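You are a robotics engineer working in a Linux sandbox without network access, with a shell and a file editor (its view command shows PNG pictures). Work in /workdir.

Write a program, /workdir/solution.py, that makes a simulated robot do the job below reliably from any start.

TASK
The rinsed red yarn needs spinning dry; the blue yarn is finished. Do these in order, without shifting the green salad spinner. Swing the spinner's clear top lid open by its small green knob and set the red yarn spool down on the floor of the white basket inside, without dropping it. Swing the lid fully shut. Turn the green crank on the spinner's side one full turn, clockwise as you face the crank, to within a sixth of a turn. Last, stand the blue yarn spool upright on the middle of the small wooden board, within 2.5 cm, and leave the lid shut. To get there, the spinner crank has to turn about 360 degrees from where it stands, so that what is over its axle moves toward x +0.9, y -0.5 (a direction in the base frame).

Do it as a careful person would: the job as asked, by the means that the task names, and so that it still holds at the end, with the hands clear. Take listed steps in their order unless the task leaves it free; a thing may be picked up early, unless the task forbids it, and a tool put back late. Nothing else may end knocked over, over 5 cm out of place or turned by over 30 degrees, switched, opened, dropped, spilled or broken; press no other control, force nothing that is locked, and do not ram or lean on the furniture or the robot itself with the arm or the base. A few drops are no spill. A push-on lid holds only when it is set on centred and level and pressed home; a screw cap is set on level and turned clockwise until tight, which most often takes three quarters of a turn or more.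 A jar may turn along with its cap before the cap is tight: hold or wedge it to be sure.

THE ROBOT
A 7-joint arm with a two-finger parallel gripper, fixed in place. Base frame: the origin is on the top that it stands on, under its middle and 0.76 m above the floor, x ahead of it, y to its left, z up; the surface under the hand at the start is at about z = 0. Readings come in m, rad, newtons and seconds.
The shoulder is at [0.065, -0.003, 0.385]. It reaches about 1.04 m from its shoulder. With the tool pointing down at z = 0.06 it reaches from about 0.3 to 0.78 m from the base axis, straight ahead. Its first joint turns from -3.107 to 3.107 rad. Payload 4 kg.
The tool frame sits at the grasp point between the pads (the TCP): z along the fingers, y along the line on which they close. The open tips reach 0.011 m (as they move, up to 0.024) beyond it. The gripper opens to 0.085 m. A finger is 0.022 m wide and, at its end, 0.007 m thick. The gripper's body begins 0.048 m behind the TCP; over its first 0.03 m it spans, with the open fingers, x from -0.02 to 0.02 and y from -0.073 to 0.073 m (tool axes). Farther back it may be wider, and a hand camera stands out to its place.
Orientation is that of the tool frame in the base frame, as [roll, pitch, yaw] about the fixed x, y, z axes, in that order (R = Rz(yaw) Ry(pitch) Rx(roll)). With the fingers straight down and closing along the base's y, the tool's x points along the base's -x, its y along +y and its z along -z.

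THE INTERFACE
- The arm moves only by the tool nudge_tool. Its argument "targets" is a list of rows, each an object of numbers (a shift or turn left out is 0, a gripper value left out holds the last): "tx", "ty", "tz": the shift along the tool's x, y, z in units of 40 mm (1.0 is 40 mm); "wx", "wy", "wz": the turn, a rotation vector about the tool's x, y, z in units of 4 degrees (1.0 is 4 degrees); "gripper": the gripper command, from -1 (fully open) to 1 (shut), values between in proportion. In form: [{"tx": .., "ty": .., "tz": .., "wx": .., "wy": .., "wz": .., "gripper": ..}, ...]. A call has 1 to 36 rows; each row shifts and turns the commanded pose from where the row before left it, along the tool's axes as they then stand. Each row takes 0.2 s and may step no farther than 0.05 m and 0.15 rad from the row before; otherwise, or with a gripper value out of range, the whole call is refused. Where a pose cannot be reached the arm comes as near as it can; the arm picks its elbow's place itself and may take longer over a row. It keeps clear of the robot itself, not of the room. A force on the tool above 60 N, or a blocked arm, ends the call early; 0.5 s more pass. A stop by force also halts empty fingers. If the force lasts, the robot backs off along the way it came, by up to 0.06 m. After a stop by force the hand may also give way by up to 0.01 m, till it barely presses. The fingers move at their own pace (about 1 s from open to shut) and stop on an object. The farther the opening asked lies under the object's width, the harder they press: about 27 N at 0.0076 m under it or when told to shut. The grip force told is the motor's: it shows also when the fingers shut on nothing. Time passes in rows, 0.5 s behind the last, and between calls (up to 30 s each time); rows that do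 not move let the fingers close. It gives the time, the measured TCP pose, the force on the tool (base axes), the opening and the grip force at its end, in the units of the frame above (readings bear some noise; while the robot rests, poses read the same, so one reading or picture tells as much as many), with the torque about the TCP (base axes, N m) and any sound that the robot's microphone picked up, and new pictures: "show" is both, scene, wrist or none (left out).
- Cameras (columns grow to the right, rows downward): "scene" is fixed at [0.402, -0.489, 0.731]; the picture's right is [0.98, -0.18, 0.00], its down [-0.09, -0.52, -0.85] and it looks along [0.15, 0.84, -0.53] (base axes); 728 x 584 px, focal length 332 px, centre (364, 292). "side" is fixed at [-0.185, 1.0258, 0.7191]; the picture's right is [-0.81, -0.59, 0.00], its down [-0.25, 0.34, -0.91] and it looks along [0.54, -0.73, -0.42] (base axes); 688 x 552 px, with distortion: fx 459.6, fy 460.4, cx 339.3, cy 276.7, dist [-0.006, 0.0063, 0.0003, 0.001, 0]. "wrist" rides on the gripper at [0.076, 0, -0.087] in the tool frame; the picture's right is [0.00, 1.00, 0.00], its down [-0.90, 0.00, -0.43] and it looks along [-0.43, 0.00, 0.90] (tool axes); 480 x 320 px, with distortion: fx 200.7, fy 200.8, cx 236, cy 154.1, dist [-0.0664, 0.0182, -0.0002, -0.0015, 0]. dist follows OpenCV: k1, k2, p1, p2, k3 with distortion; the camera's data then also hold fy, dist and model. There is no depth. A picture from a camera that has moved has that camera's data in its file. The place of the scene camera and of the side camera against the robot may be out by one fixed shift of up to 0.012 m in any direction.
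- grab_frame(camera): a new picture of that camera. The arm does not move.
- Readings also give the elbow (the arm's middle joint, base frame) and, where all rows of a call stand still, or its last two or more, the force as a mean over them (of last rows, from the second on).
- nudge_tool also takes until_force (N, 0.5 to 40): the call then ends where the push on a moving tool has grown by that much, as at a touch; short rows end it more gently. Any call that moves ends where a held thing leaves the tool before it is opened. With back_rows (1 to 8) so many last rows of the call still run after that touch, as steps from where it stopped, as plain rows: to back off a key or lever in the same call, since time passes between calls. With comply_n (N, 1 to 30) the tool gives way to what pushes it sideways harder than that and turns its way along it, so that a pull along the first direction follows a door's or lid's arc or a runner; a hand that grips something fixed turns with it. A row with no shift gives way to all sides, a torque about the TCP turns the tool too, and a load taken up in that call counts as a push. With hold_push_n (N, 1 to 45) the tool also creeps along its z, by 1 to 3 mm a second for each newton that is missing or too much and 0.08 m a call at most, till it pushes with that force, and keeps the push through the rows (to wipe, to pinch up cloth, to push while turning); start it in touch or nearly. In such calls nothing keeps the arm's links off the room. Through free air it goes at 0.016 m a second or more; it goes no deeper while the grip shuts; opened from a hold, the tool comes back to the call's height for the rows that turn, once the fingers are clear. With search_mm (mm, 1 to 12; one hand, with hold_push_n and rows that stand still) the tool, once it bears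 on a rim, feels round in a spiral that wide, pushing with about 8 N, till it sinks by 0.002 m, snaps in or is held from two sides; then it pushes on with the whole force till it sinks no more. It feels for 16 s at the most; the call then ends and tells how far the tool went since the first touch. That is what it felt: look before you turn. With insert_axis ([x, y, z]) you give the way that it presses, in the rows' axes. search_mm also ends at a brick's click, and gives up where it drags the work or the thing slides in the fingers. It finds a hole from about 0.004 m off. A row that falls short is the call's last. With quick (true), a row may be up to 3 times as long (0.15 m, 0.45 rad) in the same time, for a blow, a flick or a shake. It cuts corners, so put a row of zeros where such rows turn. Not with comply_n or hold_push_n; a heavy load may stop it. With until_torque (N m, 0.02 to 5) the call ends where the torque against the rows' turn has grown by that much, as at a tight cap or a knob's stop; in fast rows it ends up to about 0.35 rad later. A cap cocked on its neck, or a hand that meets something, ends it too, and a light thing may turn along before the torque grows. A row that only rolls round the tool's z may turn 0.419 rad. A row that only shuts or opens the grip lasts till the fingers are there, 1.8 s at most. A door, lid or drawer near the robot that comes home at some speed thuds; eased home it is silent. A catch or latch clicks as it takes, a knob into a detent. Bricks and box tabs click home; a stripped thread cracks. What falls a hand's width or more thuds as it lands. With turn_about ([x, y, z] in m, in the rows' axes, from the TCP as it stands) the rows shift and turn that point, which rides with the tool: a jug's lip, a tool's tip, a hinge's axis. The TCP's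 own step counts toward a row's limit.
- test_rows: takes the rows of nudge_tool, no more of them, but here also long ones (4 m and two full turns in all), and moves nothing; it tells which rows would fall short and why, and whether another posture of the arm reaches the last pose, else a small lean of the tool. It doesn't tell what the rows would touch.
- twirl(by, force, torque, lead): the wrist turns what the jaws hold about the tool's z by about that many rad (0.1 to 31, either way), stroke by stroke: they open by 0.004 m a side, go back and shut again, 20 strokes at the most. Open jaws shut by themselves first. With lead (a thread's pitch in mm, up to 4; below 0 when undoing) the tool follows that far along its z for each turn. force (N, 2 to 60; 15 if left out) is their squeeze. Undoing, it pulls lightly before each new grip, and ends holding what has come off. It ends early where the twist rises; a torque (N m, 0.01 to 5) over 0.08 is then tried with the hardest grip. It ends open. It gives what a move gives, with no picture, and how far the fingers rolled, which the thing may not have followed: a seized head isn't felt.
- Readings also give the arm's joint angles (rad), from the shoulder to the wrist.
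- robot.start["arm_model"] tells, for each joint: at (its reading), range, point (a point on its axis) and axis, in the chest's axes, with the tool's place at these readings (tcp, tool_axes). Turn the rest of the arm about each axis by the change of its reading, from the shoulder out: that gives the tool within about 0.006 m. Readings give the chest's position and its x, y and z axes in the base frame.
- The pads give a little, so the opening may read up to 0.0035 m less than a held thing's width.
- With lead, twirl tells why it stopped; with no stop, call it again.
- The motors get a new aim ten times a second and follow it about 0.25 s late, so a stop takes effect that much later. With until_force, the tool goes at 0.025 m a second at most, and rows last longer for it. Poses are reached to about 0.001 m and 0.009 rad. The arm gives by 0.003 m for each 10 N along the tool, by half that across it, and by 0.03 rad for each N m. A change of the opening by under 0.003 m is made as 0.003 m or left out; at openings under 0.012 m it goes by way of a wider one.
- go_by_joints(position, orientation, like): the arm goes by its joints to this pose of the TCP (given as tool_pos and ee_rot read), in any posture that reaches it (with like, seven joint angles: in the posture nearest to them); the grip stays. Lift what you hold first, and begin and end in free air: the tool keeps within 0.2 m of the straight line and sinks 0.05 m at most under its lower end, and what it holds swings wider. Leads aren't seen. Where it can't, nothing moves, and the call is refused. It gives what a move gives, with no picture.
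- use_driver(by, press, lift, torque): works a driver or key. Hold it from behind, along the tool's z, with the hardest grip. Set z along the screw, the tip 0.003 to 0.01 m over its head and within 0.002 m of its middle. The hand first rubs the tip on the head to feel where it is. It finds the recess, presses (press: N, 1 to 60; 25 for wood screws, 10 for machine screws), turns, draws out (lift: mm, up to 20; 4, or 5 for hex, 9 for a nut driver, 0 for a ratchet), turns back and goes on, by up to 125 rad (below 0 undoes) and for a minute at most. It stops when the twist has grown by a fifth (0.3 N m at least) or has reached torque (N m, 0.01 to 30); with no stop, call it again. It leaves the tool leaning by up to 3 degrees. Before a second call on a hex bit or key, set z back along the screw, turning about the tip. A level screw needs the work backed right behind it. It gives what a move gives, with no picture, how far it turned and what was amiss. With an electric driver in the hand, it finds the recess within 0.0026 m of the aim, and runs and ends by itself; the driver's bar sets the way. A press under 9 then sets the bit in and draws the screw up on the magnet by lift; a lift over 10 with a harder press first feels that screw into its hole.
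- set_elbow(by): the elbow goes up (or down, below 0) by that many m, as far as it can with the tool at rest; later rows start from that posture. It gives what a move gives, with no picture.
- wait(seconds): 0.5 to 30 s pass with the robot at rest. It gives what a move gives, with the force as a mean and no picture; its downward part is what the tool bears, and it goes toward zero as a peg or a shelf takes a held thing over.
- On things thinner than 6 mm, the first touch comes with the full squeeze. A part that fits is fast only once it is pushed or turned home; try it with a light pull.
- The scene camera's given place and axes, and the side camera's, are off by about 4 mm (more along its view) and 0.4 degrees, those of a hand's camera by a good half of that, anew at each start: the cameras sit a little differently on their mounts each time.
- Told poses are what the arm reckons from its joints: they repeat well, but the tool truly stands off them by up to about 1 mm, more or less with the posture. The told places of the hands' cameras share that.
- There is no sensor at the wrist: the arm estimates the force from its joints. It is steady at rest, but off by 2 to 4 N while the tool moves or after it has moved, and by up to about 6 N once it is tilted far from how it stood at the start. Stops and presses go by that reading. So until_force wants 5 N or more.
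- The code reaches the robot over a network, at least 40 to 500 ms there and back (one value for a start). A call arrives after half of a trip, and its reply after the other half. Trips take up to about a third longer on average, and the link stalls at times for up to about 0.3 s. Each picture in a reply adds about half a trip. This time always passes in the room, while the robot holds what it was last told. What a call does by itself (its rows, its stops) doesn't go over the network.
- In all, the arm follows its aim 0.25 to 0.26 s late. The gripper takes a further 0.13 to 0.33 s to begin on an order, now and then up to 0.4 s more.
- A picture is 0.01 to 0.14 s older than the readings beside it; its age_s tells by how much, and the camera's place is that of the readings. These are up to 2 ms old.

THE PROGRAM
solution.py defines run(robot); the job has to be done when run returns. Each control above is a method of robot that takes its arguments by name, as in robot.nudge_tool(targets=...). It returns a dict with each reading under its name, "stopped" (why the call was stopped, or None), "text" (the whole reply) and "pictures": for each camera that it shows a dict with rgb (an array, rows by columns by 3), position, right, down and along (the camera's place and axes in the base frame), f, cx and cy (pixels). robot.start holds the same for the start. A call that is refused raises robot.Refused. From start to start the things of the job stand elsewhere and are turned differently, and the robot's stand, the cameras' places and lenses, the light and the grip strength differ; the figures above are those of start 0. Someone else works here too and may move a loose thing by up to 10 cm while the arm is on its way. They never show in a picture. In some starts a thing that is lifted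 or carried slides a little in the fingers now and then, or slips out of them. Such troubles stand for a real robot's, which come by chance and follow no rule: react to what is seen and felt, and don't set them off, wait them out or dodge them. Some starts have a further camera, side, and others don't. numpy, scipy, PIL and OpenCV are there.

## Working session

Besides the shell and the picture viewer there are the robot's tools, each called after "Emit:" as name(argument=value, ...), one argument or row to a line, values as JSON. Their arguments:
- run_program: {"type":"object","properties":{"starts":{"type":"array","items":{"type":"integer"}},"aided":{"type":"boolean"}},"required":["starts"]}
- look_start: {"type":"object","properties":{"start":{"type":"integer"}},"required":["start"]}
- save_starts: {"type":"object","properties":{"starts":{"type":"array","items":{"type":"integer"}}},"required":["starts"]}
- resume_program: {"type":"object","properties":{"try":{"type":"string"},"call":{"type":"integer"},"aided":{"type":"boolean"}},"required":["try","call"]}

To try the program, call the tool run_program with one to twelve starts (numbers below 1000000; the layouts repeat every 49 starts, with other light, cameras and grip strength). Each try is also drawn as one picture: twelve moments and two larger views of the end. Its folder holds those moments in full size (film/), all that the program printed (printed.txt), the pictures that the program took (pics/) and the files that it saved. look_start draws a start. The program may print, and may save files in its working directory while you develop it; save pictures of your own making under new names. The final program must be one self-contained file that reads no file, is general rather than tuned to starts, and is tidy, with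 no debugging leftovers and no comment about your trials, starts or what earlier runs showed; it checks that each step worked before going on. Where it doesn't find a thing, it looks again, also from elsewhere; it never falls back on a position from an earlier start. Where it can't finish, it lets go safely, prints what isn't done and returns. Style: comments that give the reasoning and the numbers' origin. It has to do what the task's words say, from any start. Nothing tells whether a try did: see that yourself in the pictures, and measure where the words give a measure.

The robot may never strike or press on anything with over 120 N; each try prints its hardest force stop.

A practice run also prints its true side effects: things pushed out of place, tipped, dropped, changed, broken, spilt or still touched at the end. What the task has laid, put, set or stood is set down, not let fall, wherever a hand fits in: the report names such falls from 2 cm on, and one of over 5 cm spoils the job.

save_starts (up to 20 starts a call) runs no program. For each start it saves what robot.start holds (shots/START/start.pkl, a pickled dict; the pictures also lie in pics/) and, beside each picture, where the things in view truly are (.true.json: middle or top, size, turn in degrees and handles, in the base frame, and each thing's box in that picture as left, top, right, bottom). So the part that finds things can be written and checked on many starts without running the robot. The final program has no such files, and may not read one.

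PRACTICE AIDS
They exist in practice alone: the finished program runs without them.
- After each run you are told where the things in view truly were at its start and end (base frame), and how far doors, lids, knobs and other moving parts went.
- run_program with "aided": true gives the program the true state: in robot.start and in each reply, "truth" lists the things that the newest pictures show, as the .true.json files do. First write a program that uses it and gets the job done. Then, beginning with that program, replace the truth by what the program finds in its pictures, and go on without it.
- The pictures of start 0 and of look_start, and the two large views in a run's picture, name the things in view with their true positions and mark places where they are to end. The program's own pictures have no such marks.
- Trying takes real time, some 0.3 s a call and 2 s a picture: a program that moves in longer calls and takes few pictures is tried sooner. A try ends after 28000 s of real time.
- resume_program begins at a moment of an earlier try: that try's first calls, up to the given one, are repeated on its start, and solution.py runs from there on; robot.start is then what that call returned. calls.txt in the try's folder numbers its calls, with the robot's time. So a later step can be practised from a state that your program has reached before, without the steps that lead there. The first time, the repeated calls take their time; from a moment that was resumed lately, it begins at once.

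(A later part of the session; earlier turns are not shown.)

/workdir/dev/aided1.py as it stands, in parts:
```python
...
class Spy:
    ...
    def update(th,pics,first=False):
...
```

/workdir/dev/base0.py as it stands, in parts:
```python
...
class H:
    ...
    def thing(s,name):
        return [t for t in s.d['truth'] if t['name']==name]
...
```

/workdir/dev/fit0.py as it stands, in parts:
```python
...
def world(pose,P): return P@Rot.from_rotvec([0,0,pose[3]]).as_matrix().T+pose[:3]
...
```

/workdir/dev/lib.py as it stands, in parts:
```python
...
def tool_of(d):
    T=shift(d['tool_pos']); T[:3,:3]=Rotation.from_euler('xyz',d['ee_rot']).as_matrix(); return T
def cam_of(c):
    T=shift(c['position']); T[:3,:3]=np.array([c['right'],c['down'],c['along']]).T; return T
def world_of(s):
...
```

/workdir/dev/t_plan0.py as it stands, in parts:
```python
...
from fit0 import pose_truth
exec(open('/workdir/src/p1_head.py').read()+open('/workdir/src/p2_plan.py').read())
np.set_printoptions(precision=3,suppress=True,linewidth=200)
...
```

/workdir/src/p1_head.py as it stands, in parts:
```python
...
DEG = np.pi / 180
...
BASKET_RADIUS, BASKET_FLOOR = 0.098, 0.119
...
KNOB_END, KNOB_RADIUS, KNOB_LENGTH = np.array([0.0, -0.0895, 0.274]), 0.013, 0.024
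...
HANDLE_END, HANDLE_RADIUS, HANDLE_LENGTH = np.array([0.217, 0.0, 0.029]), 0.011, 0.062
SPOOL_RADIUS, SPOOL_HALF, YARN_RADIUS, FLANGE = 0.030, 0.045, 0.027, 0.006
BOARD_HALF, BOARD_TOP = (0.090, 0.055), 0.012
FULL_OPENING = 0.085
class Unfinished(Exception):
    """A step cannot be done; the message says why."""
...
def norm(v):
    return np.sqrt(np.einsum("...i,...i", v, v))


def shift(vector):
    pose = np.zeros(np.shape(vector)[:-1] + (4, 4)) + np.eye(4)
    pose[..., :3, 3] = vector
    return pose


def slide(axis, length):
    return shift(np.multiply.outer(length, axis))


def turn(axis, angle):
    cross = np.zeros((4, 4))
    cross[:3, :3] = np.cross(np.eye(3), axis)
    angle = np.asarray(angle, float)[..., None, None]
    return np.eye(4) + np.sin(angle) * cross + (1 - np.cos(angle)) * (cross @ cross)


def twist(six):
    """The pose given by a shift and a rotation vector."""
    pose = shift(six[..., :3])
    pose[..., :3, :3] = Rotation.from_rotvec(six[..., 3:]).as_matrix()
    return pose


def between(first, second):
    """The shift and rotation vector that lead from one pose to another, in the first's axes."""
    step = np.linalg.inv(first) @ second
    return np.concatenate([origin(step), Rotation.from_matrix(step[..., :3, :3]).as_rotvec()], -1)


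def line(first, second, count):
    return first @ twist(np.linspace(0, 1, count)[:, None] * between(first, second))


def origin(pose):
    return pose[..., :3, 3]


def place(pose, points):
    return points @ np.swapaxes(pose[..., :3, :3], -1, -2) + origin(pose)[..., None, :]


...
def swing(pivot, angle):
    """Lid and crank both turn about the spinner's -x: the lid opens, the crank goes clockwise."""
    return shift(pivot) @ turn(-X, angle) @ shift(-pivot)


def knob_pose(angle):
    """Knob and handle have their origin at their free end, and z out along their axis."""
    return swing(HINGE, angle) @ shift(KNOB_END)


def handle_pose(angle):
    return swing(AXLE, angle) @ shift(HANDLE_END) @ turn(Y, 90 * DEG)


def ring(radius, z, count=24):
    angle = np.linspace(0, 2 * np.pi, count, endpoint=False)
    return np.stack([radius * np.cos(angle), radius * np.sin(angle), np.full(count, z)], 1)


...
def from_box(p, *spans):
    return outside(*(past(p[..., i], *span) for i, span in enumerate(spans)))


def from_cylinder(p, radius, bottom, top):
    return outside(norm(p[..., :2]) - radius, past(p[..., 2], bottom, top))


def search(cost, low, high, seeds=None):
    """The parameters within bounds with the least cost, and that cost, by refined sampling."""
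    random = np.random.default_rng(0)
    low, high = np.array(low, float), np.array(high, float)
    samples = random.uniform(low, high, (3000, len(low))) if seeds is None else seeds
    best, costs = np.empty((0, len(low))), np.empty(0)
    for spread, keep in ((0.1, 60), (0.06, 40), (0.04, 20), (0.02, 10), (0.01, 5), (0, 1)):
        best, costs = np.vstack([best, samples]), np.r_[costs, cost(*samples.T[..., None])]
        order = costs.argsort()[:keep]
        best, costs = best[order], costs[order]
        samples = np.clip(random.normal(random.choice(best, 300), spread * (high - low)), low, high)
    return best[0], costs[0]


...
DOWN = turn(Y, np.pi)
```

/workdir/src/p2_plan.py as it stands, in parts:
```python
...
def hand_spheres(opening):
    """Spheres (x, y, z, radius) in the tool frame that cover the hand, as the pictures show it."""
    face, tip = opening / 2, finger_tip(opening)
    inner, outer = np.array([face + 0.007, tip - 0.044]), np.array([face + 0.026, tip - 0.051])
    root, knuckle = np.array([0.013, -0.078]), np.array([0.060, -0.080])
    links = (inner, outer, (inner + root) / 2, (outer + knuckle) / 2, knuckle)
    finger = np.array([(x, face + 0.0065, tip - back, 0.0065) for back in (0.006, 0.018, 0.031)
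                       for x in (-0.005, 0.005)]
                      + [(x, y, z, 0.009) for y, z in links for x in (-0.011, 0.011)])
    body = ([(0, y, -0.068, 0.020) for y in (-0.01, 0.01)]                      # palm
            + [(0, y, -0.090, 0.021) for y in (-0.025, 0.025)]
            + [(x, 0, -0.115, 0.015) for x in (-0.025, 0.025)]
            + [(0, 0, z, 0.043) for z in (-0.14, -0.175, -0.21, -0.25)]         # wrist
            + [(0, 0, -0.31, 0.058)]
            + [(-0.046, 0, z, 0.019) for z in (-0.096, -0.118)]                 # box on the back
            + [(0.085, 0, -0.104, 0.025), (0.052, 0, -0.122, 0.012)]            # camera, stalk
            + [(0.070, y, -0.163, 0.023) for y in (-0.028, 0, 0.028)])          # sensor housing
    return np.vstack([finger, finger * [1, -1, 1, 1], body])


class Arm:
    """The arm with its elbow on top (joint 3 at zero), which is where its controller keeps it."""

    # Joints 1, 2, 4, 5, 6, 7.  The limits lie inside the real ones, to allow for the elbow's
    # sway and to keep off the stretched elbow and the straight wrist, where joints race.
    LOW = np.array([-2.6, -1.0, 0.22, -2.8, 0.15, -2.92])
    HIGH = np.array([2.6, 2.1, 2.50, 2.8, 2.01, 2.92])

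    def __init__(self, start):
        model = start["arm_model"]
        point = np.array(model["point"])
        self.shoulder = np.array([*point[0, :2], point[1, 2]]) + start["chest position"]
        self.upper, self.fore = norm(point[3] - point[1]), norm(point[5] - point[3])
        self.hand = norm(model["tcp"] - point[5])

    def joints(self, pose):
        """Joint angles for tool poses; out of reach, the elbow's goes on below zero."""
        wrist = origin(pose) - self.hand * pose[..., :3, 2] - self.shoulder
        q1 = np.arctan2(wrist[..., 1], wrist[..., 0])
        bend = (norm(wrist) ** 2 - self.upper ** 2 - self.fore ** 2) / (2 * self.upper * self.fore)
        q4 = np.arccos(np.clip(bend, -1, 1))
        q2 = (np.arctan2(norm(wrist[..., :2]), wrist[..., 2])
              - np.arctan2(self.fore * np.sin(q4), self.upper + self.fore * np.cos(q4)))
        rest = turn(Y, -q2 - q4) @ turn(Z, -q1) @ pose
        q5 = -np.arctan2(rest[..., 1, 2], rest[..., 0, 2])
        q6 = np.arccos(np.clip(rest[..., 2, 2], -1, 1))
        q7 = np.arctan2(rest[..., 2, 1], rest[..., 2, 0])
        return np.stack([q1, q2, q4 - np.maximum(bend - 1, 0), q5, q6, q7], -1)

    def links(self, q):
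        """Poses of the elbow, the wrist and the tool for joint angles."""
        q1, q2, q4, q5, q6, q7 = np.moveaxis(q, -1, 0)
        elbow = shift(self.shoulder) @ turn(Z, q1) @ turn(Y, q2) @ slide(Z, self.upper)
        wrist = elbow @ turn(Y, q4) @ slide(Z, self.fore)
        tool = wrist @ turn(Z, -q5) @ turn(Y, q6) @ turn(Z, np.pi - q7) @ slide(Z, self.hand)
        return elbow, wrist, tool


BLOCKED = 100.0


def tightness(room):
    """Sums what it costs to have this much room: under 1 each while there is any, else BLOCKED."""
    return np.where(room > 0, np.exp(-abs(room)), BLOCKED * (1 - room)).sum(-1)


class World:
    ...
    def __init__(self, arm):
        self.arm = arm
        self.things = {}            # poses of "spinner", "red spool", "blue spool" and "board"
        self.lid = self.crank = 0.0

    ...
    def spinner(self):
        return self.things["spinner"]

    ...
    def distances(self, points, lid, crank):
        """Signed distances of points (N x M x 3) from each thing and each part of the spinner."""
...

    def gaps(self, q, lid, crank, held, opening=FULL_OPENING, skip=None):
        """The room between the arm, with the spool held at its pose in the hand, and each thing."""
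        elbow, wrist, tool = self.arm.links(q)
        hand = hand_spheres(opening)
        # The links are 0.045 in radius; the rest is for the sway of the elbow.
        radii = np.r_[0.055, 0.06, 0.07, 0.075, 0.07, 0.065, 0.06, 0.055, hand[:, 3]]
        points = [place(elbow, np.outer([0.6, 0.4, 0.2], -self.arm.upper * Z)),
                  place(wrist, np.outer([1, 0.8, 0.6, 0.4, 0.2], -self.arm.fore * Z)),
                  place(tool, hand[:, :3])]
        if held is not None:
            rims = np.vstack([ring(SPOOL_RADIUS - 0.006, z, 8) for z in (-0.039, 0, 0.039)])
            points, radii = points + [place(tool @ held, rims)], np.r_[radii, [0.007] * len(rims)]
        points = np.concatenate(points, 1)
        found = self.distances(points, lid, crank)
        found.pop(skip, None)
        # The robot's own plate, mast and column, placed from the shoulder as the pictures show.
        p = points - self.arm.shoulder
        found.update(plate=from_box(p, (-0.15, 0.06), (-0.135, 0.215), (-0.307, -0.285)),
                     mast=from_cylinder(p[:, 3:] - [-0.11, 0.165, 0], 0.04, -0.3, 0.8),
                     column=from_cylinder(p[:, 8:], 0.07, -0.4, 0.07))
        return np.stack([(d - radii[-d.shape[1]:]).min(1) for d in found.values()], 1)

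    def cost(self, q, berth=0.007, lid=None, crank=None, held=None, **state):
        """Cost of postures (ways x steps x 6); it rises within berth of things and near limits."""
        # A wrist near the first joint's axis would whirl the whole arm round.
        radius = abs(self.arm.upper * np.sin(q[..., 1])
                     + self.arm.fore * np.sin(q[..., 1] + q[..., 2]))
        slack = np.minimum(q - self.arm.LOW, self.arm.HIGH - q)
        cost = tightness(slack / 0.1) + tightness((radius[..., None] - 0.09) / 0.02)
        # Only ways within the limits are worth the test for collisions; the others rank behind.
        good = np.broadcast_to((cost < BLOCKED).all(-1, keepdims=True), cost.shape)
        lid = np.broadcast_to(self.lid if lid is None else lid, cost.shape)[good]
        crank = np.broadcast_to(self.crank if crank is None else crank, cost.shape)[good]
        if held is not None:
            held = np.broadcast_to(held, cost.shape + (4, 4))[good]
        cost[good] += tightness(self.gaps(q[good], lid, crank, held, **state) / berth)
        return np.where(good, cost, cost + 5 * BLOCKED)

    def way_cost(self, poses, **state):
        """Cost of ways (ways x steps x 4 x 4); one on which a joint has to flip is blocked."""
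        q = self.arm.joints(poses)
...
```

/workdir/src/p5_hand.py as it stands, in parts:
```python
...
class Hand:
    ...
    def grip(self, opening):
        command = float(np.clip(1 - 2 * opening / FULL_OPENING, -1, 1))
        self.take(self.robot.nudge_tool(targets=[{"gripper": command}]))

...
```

View /workdir/pics/a.png

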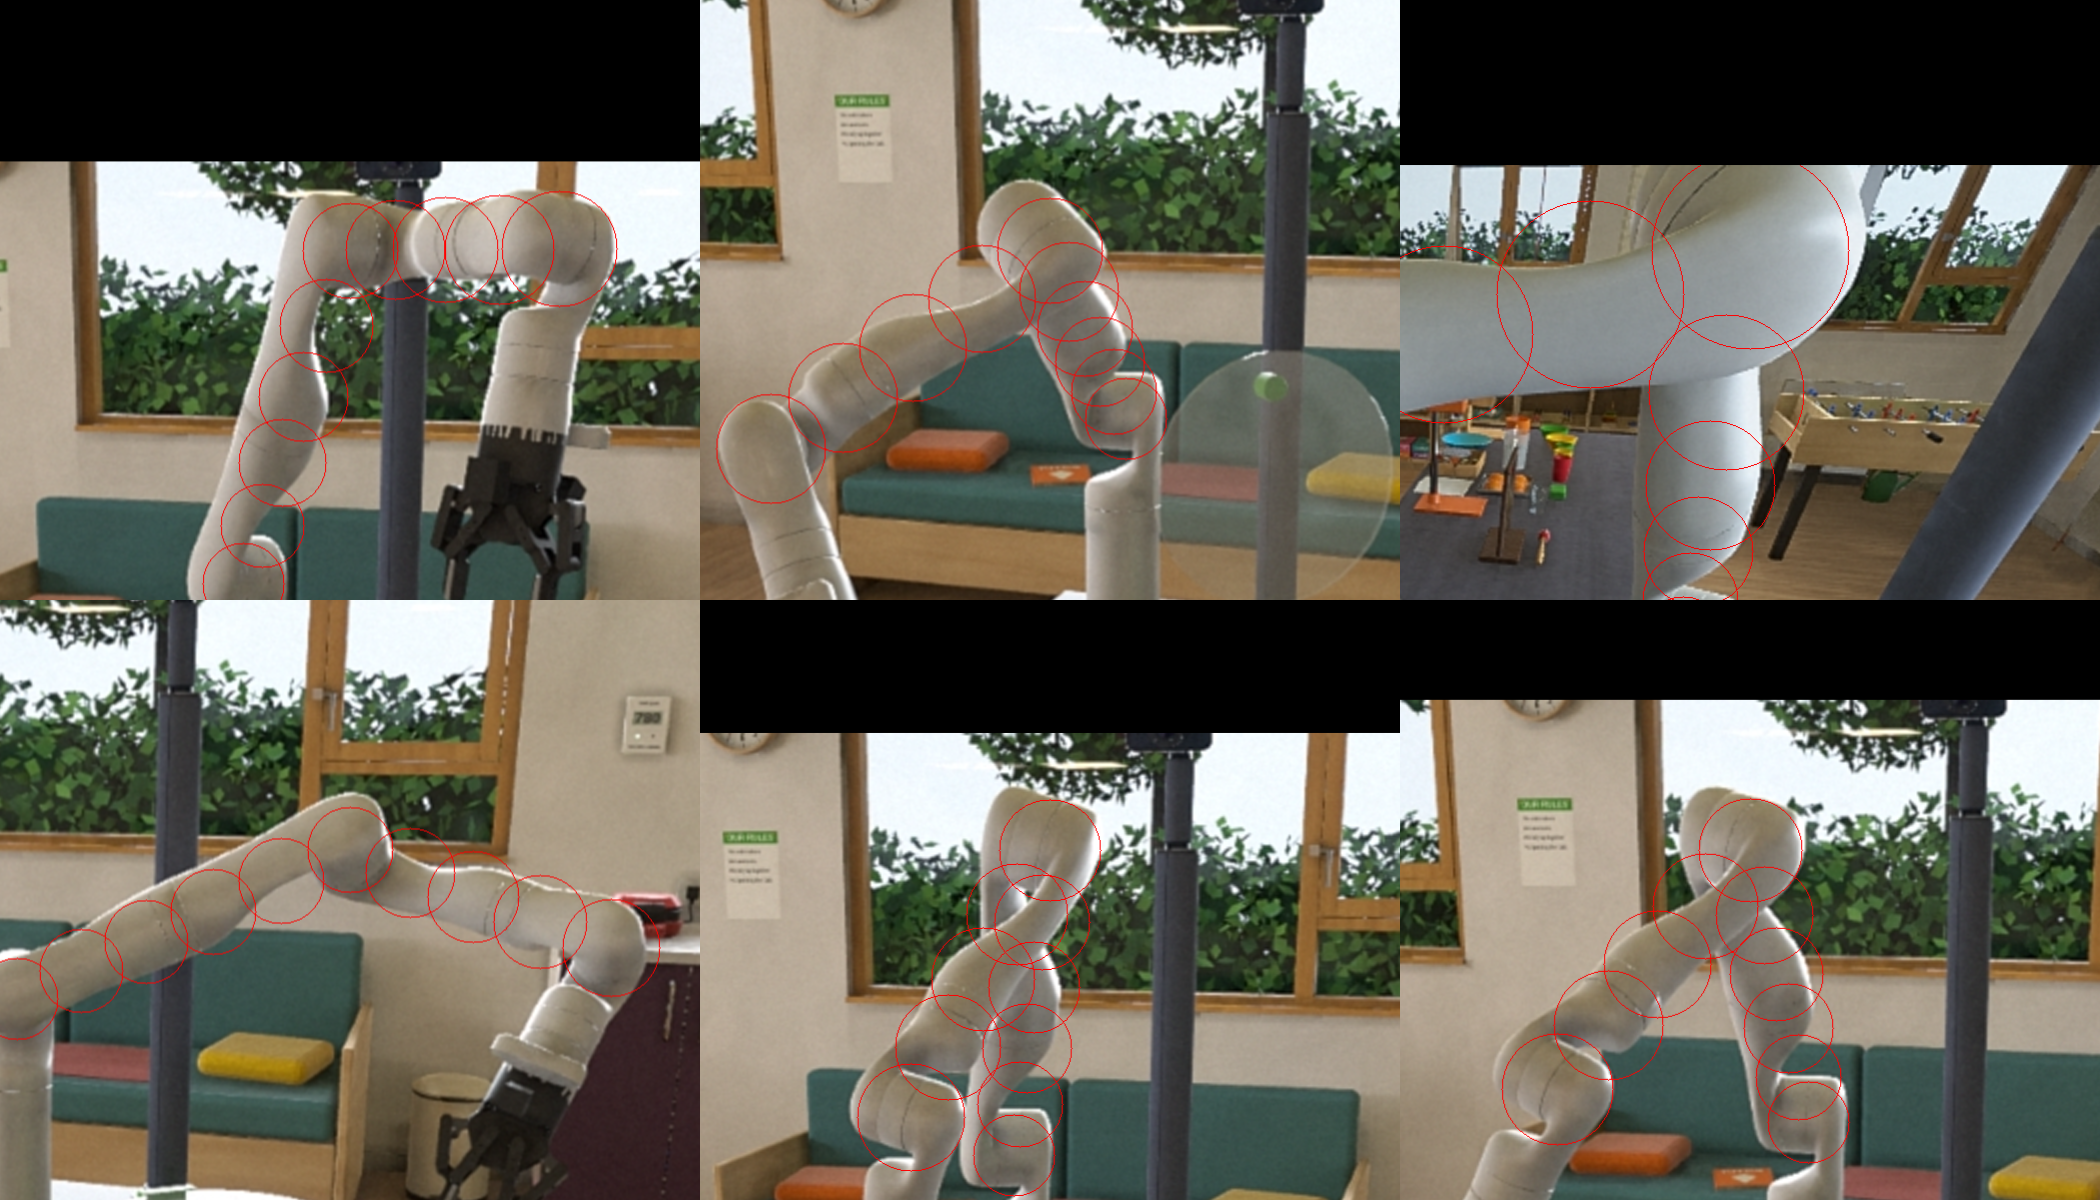

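```bash
cd /workdir && python - <<'EOF'
s=open('src/p2_plan.py').read()
a=s.index("class Arm:"); b=s.index("BLOCKED = 100.0")
s=s[:a]+'''class Arm:
    """The arm's kinematics, and how its controller shares a motion among the seven joints."""

    # The limits lie inside the real ones, and keep off the stretched elbow and the straight wrist,
    # where joints race.
    LOW = np.array([-2.6, -1.2, -2.4, 0.22, -2.85, 0.15, -2.92])
    HIGH = np.array([2.6, 2.1, 2.4, 2.48, 2.85, 2.0, 2.92])
    # Spheres that cover the links in the pictures: how far along each link, and the radius.
    UPPER = np.array([(0.3, 0.05), (0.45, 0.05), (0.6, 0.052), (0.75, 0.055), (0.88, 0.062)])
    FORE = np.array([(0, 0.07), (0.2, 0.056), (0.4, 0.05), (0.6, 0.048), (0.8, 0.052)])
    LEVER = np.array([0.7, 0.7, 0.3, 0.5, 0.25, 0.35, 0.12])       # m that the hand goes per rad

    def __init__(self, start):
        model = start["arm_model"]
        self.at, self.tool = np.array(model["at"]), tool_pose(start)
        self.points = np.array(model["point"]) + start["chest position"]
        self.axes = np.array(model["axis"]) / norm(model["axis"])[:, None]
        self.twists = shift(self.points) @ [cross_matrix(a) for a in self.axes] @ shift(-self.points)
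        shoulder, elbow, wrist = self.points[1::2]
        self.shoulder = np.array([*self.points[0, :2], shoulder[2]])
        self.lengths = norm(np.diff([shoulder, elbow, wrist, origin(self.tool)], axis=0))
        self.upper = shoulder + self.UPPER[:, :1] * (elbow - shoulder)
        self.fore = elbow + self.FORE[:, :1] * (wrist - elbow)

    def moves(self, q):
        """How each link has moved from where it was at the start."""
        angle = (q - self.at)[..., None, None]
        moves = np.eye(4) + np.sin(angle) * self.twists + (1 - np.cos(angle)) * (self.twists @ self.twists)
        for joint in range(1, 7):
            moves[..., joint, :, :] = moves[..., joint - 1, :, :] @ moves[..., joint, :, :]
        return moves

    def pose(self, q):
        return self.moves(q)[..., 6, :, :] @ self.tool

    def step(self, q, goal):
        """Like the controller, goes towards the goal by the least motion of the joints."""
        moves = self.moves(q)
        tool = moves[..., 6, :, :] @ self.tool
        axes = (moves[..., :3, :3] @ self.axes[..., None])[..., 0]
        arms = origin(tool)[..., None, :] - place(moves, self.points[:, None])[..., 0, :]
        rates = np.concatenate([np.cross(axes, arms), axes], -1)
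        miss = np.concatenate([origin(goal) - origin(tool),
                               np.cross(tool[..., :3, :3], goal[..., :3, :3], axis=-2).sum(-1) / 2], -1)
        damped = np.swapaxes(rates, -1, -2) @ rates + 1e-5 * np.eye(6)
        return q + np.clip((rates @ np.linalg.solve(damped, miss[..., None]))[..., 0], -0.6, 0.6)

    def follow(self, q, poses):
        """The postures through which rows along these poses (... x steps x 4 x 4) lead."""
        way = []
        for goal in np.moveaxis(poses, -3, 0):
            q = self.step(self.step(q, goal), goal)
            # Out of reach, the elbow's angle goes on below zero, so that the search can find back.
            way.append(q - np.eye(7)[3] * self.overreach(goal)[..., None])
        return np.stack(way, -2)

    def wrist(self, pose):
        return origin(pose) - self.lengths[2] * pose[..., :3, 2] - self.shoulder

    def overreach(self, pose):
        return (norm(self.wrist(pose)) > self.lengths[:2].sum()) * 4 * norm(self.wrist(pose))

    def posture(self, pose, q3):
        """Joint angles for tool poses, with the elbow swung aside by joint 3.

        The closed form leaves out the links' small sideways offsets; follow makes up for them.
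        """
        (upper, fore, _), wrist = self.lengths, self.wrist(pose)
        q4 = np.arccos(np.clip((norm(wrist) ** 2 - upper ** 2 - fore ** 2) / (2 * upper * fore), -1, 0.98))
        out, radius = fore * np.sin(q4), norm(wrist[..., :2])
        aside = np.arcsin(np.clip(out * np.sin(q3) / radius, -1, 1))
        q1 = np.arctan2(wrist[..., 1], wrist[..., 0]) + aside
        q2 = (np.arctan2(radius * np.cos(aside), wrist[..., 2])
              - np.arctan2(out * np.cos(q3), upper + fore * np.cos(q4)))
        rest = turn(Y, -q4) @ turn(Z, q3) @ turn(Y, -q2) @ turn(Z, -q1) @ pose
        q5 = -np.arctan2(rest[..., 1, 2], rest[..., 0, 2])
        q6 = np.arccos(np.clip(rest[..., 2, 2], -1, 1))
        q7 = np.arctan2(rest[..., 2, 1], rest[..., 2, 0])
        q = np.stack([q1, q2, q3 + 0 * q1, q4, q5, q6, q7], -1)
        return self.follow(q, pose[..., None, :, :])[..., 0, :]


'''+s[b:]
a=s.index("    def gaps(")
s=s[:a]+'''    def gaps(self, q, lid, crank, held, opening=FULL_OPENING, skip=None):
        """The room between the arm, with the spool held at its pose in the hand, and each thing."""
        arm, hand = self.arm, hand_spheres(opening)
        moves = arm.moves(q)
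        tool = moves[:, 6] @ arm.tool
        points = [place(moves[:, 2], arm.upper), place(moves[:, 3], arm.fore), place(tool, hand[:, :3])]
        radii = np.r_[arm.UPPER[:, 1], arm.FORE[:, 1], hand[:, 3]]
        if held is not None:
            rims = np.vstack([ring(SPOOL_RADIUS - 0.006, z, 8) for z in (-0.039, 0, 0.039)])
            points, radii = points + [place(tool @ held, rims)], np.r_[radii, [0.007] * len(rims)]
        points = np.concatenate(points, 1)
        found = self.distances(points, lid, crank)
        found.pop(skip, None)
        # The robot's own plate, mast and column, placed from the shoulder as the pictures show.
        p, on_links = points - arm.shoulder, np.arange(len(radii)) < 10
        found.update(plate=from_box(p, (-0.15, 0.06), (-0.135, 0.215), (-0.307, -0.285)),
                     mast=from_cylinder(p - [-0.11, 0.165, 0], 0.028, -0.3, 0.8),
                     column=from_cylinder(p, 0.07, -0.4, 0.07) + on_links)
        # The links' places are less sure than the hand's, so their room counts for less.
        return np.stack([((d - radii) * np.where(on_links, 0.5, 1)).min(1) for d in found.values()], 1)

    def cost(self, q, berth=0.007, lid=None, crank=None, held=None, **state):
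        """Cost of postures (ways x steps x 7); it rises within berth of things and near limits."""
        cost = tightness(np.minimum(q - self.arm.LOW, self.arm.HIGH - q) / 0.1)
        # Only ways within the limits are worth the test for collisions; the others rank behind.
        good = np.broadcast_to((cost < BLOCKED).all(-1, keepdims=True), cost.shape)
        lid = np.broadcast_to(self.lid if lid is None else lid, cost.shape)[good]
        crank = np.broadcast_to(self.crank if crank is None else crank, cost.shape)[good]
        if held is not None:
            held = np.broadcast_to(held, cost.shape + (4, 4))[good]
        cost[good] += tightness(self.gaps(q[good], lid, crank, held, **state) / berth)
        return np.where(good, cost, cost + 5 * BLOCKED)

    def way_cost(self, q, *legs):
        """Cost of ways from the postures q along legs, each given as (poses, state of things)."""
        total = 0
        for poses, state in legs:
            way = self.arm.follow(q, poses)
            cost, q = self.cost(way, **state), way[:, -1]
            flips = (abs(np.diff(way, axis=1)) > 0.9).any((1, 2))
            total += (cost.max(1) + cost.mean(1)) / 2 + BLOCKED * (flips | (cost.max(1) > BLOCKED))
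        return total

    def route(self, start, goal, **state):
        """Postures from one to another, with straight legs between that give things a wide berth.

        They are picked among random ones.  Only the legs that lie on the shortest way so far are
        tested, until that way consists of tested legs alone.
        """
        random, lever = np.random.default_rng(0), self.arm.LEVER

        def cost(q):
            return self.cost(q[:, None], 0.03, **state)

        # The arm may have come to rest in touch with something, and has to be let out of that.
        limit = BLOCKED + cost(start[None]).max()
        for count in (100, 300):
            along = np.clip(random.uniform(-0.5, 1.5, (count, 1)), 0, 1)
            nodes = random.normal(start + along * (goal - start),
                                  random.uniform(0.02, 0.25, (count, 1)) / lever.clip(0.4))
            nodes = np.vstack([start, goal, nodes[cost(nodes)[:, 0].argsort()[:count // 3]]])
            lengths, nearness = norm((nodes[:, None] - nodes) * lever), cost(nodes).clip(0, 3)
            weights, tested = (lengths + 0.05) * (1 + nearness + nearness.T), set()
            while True:
                total, before = dijkstra(weights, indices=1, return_predecessors=True)
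                if np.isinf(total[0]):
                    break
                path = [0]
                while path[-1] != 1:
                    path.append(before[path[-1]])
                untested = set(zip(path, path[1:])) - tested
                if not untested:
                    return nodes[path]
                for i, j in untested:
                    leg = cost(np.linspace(nodes[i], nodes[j], 3 + int(lengths[i, j] / 0.015)))
                    factor = 1 + 3 * leg.mean() if leg.max() < limit else np.inf
                    weights[i, j] = weights[j, i] = (lengths[i, j] + 0.05) * factor
                    tested.update([(i, j), (j, i)])
        raise Unfinished("there is no free way for the arm")
'''
open('src/p2_plan.py','w').write(s)
s=open('src/p1_head.py').read()
s=s.replace('''def turn(axis, angle):
    cross = np.zeros((4, 4))
    cross[:3, :3] = np.cross(np.eye(3), axis)
    angle = np.asarray(angle, float)[..., None, None]
''','''def cross_matrix(axis):
    return np.pad(np.cross(np.eye(3), axis), (0, 1))


def turn(axis, angle):
    cross, angle = cross_matrix(axis), np.asarray(angle, float)[..., None, None]
''')
s=s.replace('''def origin(pose):''','''def tool_pose(reply):
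    return twist(np.r_[reply["tool_pos"], Rotation.from_euler("xyz", reply["ee_rot"]).as_rotvec()])


def origin(pose):''')
s=s.replace('''def search(cost, low, high, seeds=None):''','''def search(cost, low, high, effort=1, seeds=None):''')
s=s.replace('''    samples = random.uniform(low, high, (3000, len(low))) if seeds is None else seeds''','''    samples = random.uniform(low, high, (1500 * effort, len(low))) if seeds is None else seeds''')
s=s.replace('''        best, costs = np.vstack([best, samples]), np.r_[costs, cost(*samples.T[..., None])]''','''        batches = np.array_split(samples, 1 + len(samples) // 1000)
        costs = np.concatenate([costs] + [cost(*batch.T[..., None]) for batch in batches])
        best = np.vstack([best, samples])''')
s=s.replace('''        samples = np.clip(random.normal(random.choice(best, 300), spread * (high - low)), low, high)''','''        samples = random.normal(random.choice(best, 250 * effort), spread * (high - low))
        samples = samples.clip(low, high)''')
open('src/p1_head.py','w').write(s)
EOF
cat > src/p3_ways.py <<'EOF'


# ------------------------------------------------------------------------------ ways of the hand

# The lid falls back from under 82 degrees and has its stop at 95.
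LID_OPEN, LID_STAYS = 92 * DEG, 84 * DEG
# Openings with which the fingers pass over knob and handle: 12 and 7 mm to spare on each side.
KNOB_PASS, HANDLE_PASS = 0.050, 0.036
# How far back the fingers begin and end their way to knob or handle, and to a spool.
PART_BACK, SPOOL_BACK = 0.055, 0.10
ANY_ANGLE, ELBOW_SWING = (-np.pi, np.pi), (-1.3, 1.3)


def grasp(roll, tilt, height, depth):
    """The tool on a cylinder along z: rolled about it and tilted about the closing line.

    The point at height on the cylinder's axis lies between the pads, depth past the TCP.
    """
    return slide(Z, height) @ turn(Z, roll) @ DOWN @ turn(Y, tilt) @ slide(Z, -depth)


def back(pose, length):
    return pose @ slide(Z, -np.asarray(length))


def above(pose, height):
    return slide(Z, height) @ pose


def best(cost, what, *bounds):
    """The cheapest free way; where the first search finds a tight one or none, it tries harder."""
    choice, total = search(cost, *zip(*bounds))
    if total > 5:
        choice, total = min((choice, total), search(cost, *zip(*bounds), 5), key=lambda r: r[1])
    if total >= BLOCKED:
        raise Unfinished(f"the arm has no room to {what}")
    return choice


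class Planner:
    """Chooses grips and viewpoints.  Each plan comes with the posture in which it begins."""

    def __init__(self, world, now):
        self.world, self.arm, self.now = world, world.arm, now

    def begin(self, poses, q3):
        """Postures for a column of poses, and the cost of going there and of the elbow's swing."""
        q = self.arm.posture(poses, q3)[:, 0]
        return q, 0.3 * norm((q - self.now) * self.arm.LEVER) + 0.3 * q3[:, 0] ** 2

    def stroke_cost(self, stroke, q3, hinge, angles, part, width, passing):
        """Cost of reaching a part, swinging it through the angles, and withdrawing from it."""
        stroke, steps = self.world.spinner @ stroke, np.linspace(0, PART_BACK, 3)
        q, cost = self.begin(back(stroke[:, :1], PART_BACK), q3)
        return cost + self.world.way_cost(
            q, (back(stroke[:, :1], steps[::-1]), {"opening": passing, "skip": part}),
            (stroke, {"opening": width, "skip": part, hinge: angles}),
            (back(stroke[:, -1:], steps), {"opening": passing, "skip": part, hinge: angles[:, -1:]}))

    def with_posture(self, stroke, q3):
        return stroke, self.arm.posture(back(self.world.spinner @ stroke[0], PART_BACK), q3)

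    def lid(self, opening_it):
        """Tool poses in the spinner's frame that swing the lid by its knob, and the end angle.

        The arm cannot always follow the lid through a quarter turn, so the knob may pivot between
        the pads; that loads the spinner and is kept small.
        """
        def stroke(roll, first, last, height, goal, count):
            share = np.linspace(0, 1, count)
            angles = self.world.lid + (goal - self.world.lid) * share
            # With the knob 0.013 past the TCP, the pads' corners stay off the lid at any tilt.
            hold = grasp(roll, first + (last - first) * share, height, 0.013)
            return knob_pose(angles) @ hold, angles

        def cost(q3, roll, first, last, height, goal):
            poses, angles = stroke(roll, first, last, height, goal, 8)
            liking = (abs(last - first) + 0.2 * (first ** 2 + last ** 2)
                      + ((height + 0.006) / 0.003) ** 2 + ((goals[1] - goal) / 0.05) ** 2)
            return liking[:, 0] + self.stroke_cost(poses, q3, "lid", angles, "knob",
                                                   2 * KNOB_RADIUS, KNOB_PASS)

        goals = (LID_STAYS + 2 * DEG, LID_OPEN) if opening_it else (0, 0)
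        q3, *choice = best(cost, "swing the lid", ELBOW_SWING, ANY_ANGLE, (-1.8, 1.8), (-1.8, 1.8),
                           (-0.006, 0), goals)
        return *self.with_posture(stroke(*choice, 36)[0], q3), choice[-1]

    def crank(self, left):
        """Tool poses in the spinner's frame for one stroke of the crank, and the end angle.

        The handle does not spin on its pin, so the hand turns with it and then takes a new grip.
        """
        def stroke(roll, tilt, height, sweep, count):
            angles = self.world.crank + sweep * np.linspace(0, 1, count)
            return handle_pose(angles) @ grasp(roll, tilt, height, 0.012), angles

        def cost(q3, roll, tilt, height, sweep):
            poses, angles = stroke(roll, tilt, height, sweep, 5)
            liking = 3 * (longest - sweep) + 0.4 * ((height + 0.02) / 0.015) ** 2
            return liking[:, 0] + self.stroke_cost(poses, q3, "crank", angles, "handle",
                                                   2 * HANDLE_RADIUS, HANDLE_PASS)

        # Past 60 degrees, an error in the axle's place would pull the spinner by more than that.
        longest = min(left, 60 * DEG)
        q3, *choice = best(cost, "turn the crank", ELBOW_SWING, ANY_ANGLE, (-2.4, 2.4), (-0.03, 0),
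                           (min(left, 8 * DEG), longest))
        poses, angles = stroke(*choice, 3 + int(choice[-1] / (4 * DEG)))
        return *self.with_posture(poses, q3), angles[-1]

    def put_cost(self, name, stand, held, q3, *put):
        pose = stand.pose(held, *put)
        q, cost = self.begin(above(pose, stand.lift), q3)
        holding = {"opening": 2 * SPOOL_RADIUS, "held": held, "skip": name}
        return cost + 0.4 * (put[1] ** 2 + put[2] ** 2)[:, 0] + self.world.way_cost(
            q, (above(pose, np.linspace(stand.lift, 0.015, 5)), holding),
            (back(pose, np.linspace(0, SPOOL_BACK, 4)), {"skip": name}))

    def pick(self, name, stand):
        """The tool's pose on a spool, such that the same hold can set it upright on its stand."""
        def hold(flip, roll, tilt, height):
            # Either end of a spool that lies on its side may become its top.
            spool = self.world.things[name] @ turn(X, np.pi * (flip > 0)) @ turn(Z, roll)
            tool = grasp(0, tilt, height, 0.003)
            return spool @ tool, np.linalg.inv(tool)

        def cost(q3, flip, roll, tilt, height, *put):
            pose, held = hold(flip, roll, tilt, height)
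            q, total = self.begin(back(pose, SPOOL_BACK), q3)
            total += self.world.way_cost(
                q, (back(pose, np.linspace(SPOOL_BACK, 0, 4)), {"skip": name}),
                (above(pose, np.array([0.04, 0.08])), {"skip": name}))
            liking = 1.2 * tilt ** 2 + ((height - 0.025) / 0.012) ** 2
            return total + liking[:, 0] + self.put_cost(name, stand, held, *put)

        lying = abs(self.world.things[name][2, 2]) < 0.5
        q3, *choice = best(cost, f"carry the {name}", ELBOW_SWING, (-1, lying), ANY_ANGLE,
                           (-1.3, 1.3), (0.012, 0.032), ELBOW_SWING, ANY_ANGLE, (-1, 1), (-1, 1))
        pose, held = hold(*choice[:4])
        return pose, self.arm.posture(back(pose, SPOOL_BACK), q3), held

    def put(self, name, stand, held):
        q3, *choice = best(lambda *put: self.put_cost(name, stand, held, *put),
                           f"set the {name} down", ELBOW_SWING, ANY_ANGLE, (-1, 1), (-1, 1))
        pose = stand.pose(held, *choice)
        return pose, self.arm.posture(above(pose, stand.lift), q3)

    def look(self, mount, target, distance, earlier=(), **state):
        """A pose from which the wrist camera sees the target, unlike the earlier poses."""
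        # The fingers fill the lower part of the picture, and a held spool its middle too.
        above_centre = (25 if "held" in state else 12) * DEG

        def tool(azimuth, slant, roll, reach):
            camera = (shift(target) @ turn(Z, azimuth) @ turn(Y, slant) @ turn(Z, roll) @ DOWN
                      @ slide(Z, -reach) @ turn(X, -above_centre))
            return camera @ np.linalg.inv(mount)

        def cost(q3, azimuth, slant, roll, reach):
            pose = tool(azimuth, slant, roll, reach)
            q, total = self.begin(pose, q3)
            sight = target + np.linspace(0.1, 1, 12)[:, None] * (origin(pose @ mount) - target)
            bowl = self.world.distances(sight, self.world.lid, self.world.crank)["bowl"].min(1)
            liking = ((reach - distance) / 0.08) ** 2 + ((slant - 25 * DEG) / 0.35) ** 2
            for other in earlier:
                total += 3 * np.exp(-norm(between(other, pose[:, 0])[:, 3:]) ** 2 / 1.5)
            return (total + (liking + self.world.cost(q[:, None], 0.03, **state))[:, 0]
                    + 3 * np.exp(-np.maximum(bowl, -0.02) / 0.02))

        q3, *choice = best(cost, "look", ELBOW_SWING, ANY_ANGLE, (0, 1), ANY_ANGLE,
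                           (distance - 0.05, distance + 0.25))
        return tool(*choice), self.arm.posture(tool(*choice), q3)


class Stand:
    """Where a spool is to stand: a point, the leeway about it, and how high the way in starts."""

    def __init__(self, point, leeway, lift):
        self.point, self.leeway, self.lift = point, leeway, lift

    def pose(self, held, roll, dx, dy):
        middle = self.point + SPOOL_HALF * Z + self.leeway * np.stack([dx, dy, 0 * dx], -1)
        return shift(middle) @ turn(Z, roll) @ np.linalg.inv(held)
EOF
cat > dev/t_plan1.py <<'EOF'
from lib import *
_search=search; last=[0]
def search(*a,**k):
    r=_search(*a,**k); last[0]=r; return r
import lib; lib.search=search
def dg(v): return np.round(np.array(v)/DEG).astype(int)
for s in map(int,sys.argv[1:]):
    d,w=world_of(s); T=tool_of(d); mount=np.linalg.inv(T)@cam_of(d['pictures']['wrist']); out=[]; t0=time.time(); Q=np.array(d['joint angles'])
    pl=lambda:Planner(w,Q)
    def go(P,q,then=(),**k):
        global Q
        e=between(P,w.arm.pose(q)); assert norm(e[:3])<.003 and norm(e[3:])<.02,e
        r=w.route(Q,q,**k); Q=q
        for leg in then: Q=w.arm.follow(Q,leg)[-1]
        return len(r)-1
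    def attempt(f):
        try: f()
        except Unfinished as e: out.append('!!!! %s %s %.0f'%(e,last[0][0],last[0][1]))
    def looks():
        e=[]
        for i in range(3):
            P,q=pl().look(mount,origin(w.spinner)+.2*Z,.35,e); e.append(P); out.append('L%.1f/%d'%(last[0][1],go(P,q)))
    def lid(op):
        st,q,goal=pl().lid(op); st=w.spinner@st; c=last[0]
        out.append('lid%s %.1f/%d'%(dg(c[0][[0,1,2,3,5]]),c[1],go(back(st[0],PART_BACK),q,[st,back(st[-1:],PART_BACK)],opening=KNOB_PASS))); w.lid=goal
    def carry(name,stand):
        go(*pl().look(mount,origin(w.things[name]),.25))
        P,q,held=pl().pick(name,stand); c=last[0]; n=go(back(P,SPOOL_BACK),q,[P[None],above(P[None],.08)]); del w.things[name]
        P,q=pl().put(name,stand,held); n2=go(above(P,stand.lift),q,[above(P,np.linspace(stand.lift,0,5)),back(P[None],.1)],held=held,opening=.06); w.things[name]=P@held
        out.append('%s q3 %d tilt %d %.1f/%d/%d'%(name[:3],dg(c[0][0]),dg(c[0][3]),c[1],n,n2))
    def crank():
        o=[]
        try:
          while w.crank<2*np.pi-.05:
            st,q,end=pl().crank(2*np.pi-w.crank); st=w.spinner@st; c=last[0]
            n=go(back(st[0],PART_BACK),q,[st,back(st[-1:],PART_BACK)],opening=HANDLE_PASS); w.crank=end; o.append('%d(%d,%.1f/%d)'%(dg(end),dg(c[0][2]),c[1],n))
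        finally: out.append('\n     crank '+' '.join(o))
    attempt(looks); attempt(lambda:lid(True)); w.lid=max(w.lid,86*DEG)
    attempt(lambda:carry('red spool',Stand(origin(w.spinner)+BASKET_FLOOR*Z,.025,.15))); w.things.pop('red spool',0)
    attempt(lambda:lid(False)); w.lid=0.; attempt(crank)
    attempt(lambda:carry('blue spool',Stand(origin(w.things['board'])+BOARD_TOP*Z,0,.08)))
    print(s,'%.0fs'%(time.time()-t0),' '.join(out),flush=True)
EOF
cd dev && (OMP_NUM_THREADS=1 python t_plan1.py 0 1 2 6 & OMP_NUM_THREADS=1 python t_plan1.py 10 23 31 32; wait)
```

```text
0 9s L0.4/1 L0.4/1 L1.3/1 lid[ -8 180 -24 -81  92] 3.4/2 red q3 -8 tilt -4 0.5/1/2 lid[-28  -6  76  23   0] 3.0/4 
     crank 60(53,0.7/3) 120(33,0.3/3) 180(19,0.2/2) 240(-22,0.2/2) 300(-31,0.2/2) 360(47,0.6/2) blu q3 -2 tilt 7 0.4/1/1
10 10s L0.3/1 L0.4/1 L1.3/1 lid[  16 -180   22   38   92] 1.8/2 red q3 -1 tilt 5 0.4/1/2 lid[  26 -169   42   20    0] 2.0/3 
     crank 33(92,3.6/3) 80(101,1.5/3) 128(107,1.3/3) 180(98,2.0/2) 202(101,3.1/3) 254(95,2.6/2) 286(93,3.5/3) 312(94,3.9/2) 328(95,4.5/1) 355(97,3.1/3) 360(95,2.2/2) blu q3 -3 tilt 11 0.4/1/2
1 10s L0.4/1 L0.4/1 L1.3/1 lid[-26 -64  -1  -1  92] 1.0/1 red q3 -29 tilt 6 0.7/2/3 lid[-27 -39   0   0   0] 1.3/3 
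     crank 49(83,2.3/3) 104(82,1.0/3) 157(82,1.2/3) 203(78,1.4/3) 245(81,1.6/3) 296(77,1.2/3) 356(74,0.9/2) 360(73,0.8/1) blu q3 4 tilt -16 0.6/1/2
23 11s L0.6/2 L0.6/1 L1.2/1 lid[-55  67  -6  -9  92] 1.6/2 red q3 -60 tilt 14 1.4/1/2 lid[-40  33 -12 -12   0] 1.6/3 
     crank 36(86,2.9/3) 96(54,0.7/2) 156(49,0.8/2) 202(60,1.4/2) 246(67,1.5/2) 284(76,2.7/2) 342(77,2.4/2) 360(83,1.8/2) blu q3 3 tilt 25 0.7/1/2
2 9s L0.4/1 L0.4/1 L1.4/1 lid[-30  -1 -64 -65  91] 2.2/2 red q3 9 tilt 10 0.7/1/2 lid[-14   1 -58 -57   0] 2.2/2 
     crank 60(60,0.7/4) 120(60,0.3/2) 179(62,0.4/2) 234(53,0.8/2) 294(65,0.5/2) 353(85,1.1/3) 360(72,0.6/3) blu q3 13 tilt -17 0.5/1/2
31 12s L0.4/1 L0.4/1 L1.3/1 lid[  17 -125   12   93   88] 8.0/2 red q3 -22 tilt -3 0.4/1/2 lid[  26 -131   92   17    0] 5.9/3 
     crank 59(67,0.9/3) 118(57,0.3/3) 178(55,0.3/2) 238(52,0.2/2) 298(53,0.3/2) 358(67,0.5/2) blu q3 10 tilt 24 0.6/1/1
32 15s L0.5/2 L0.5/1 L1.4/1 lid[-38  -6 -16 -16  91] 1.5/1 red q3 74 tilt 32 3.8/3/2 lid[-32 -18 -15 -14   0] 1.9/3 
     crank 60(49,1.5/3) 119(53,0.8/2) 172(77,1.2/3) 212(71,1.6/2) 247(74,2.0/2) 255(69,3.9/2) 263(76,4.7/2) !!!! the arm has no room to turn the crank [-0.048  2.532  1.235  0.     0.14 ] 252 blu q3 1 tilt 10 0.5/1/1
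6 29s L0.8/2 L1.0/1 L1.6/1 lid[  9 151  51  52  91] 2.0/2 red q3 22 tilt 26 1.3/1/2 lid[  12 -180   59   56    0] 2.1/3 
     crank 11(106,6.5/3) 32(104,4.8/2) 49(106,3.1/2) 89(113,2.0/2) 134(112,1.5/2) 164(109,2.2/2) 191(106,2.9/2) 214(106,3.9/1) 234(104,4.8/1) 247(103,5.8/1) 257(136,7.9/4) 270(137,6.9/1) 279(137,7.0/1) 288(136,7.9/2) 296(135,8.3/1) !!!! the arm has no room to turn the crank [-0.804  0.886  2.34  -0.     0.14 ] 361 blu q3 14 tilt 36 1.1/1/2
```

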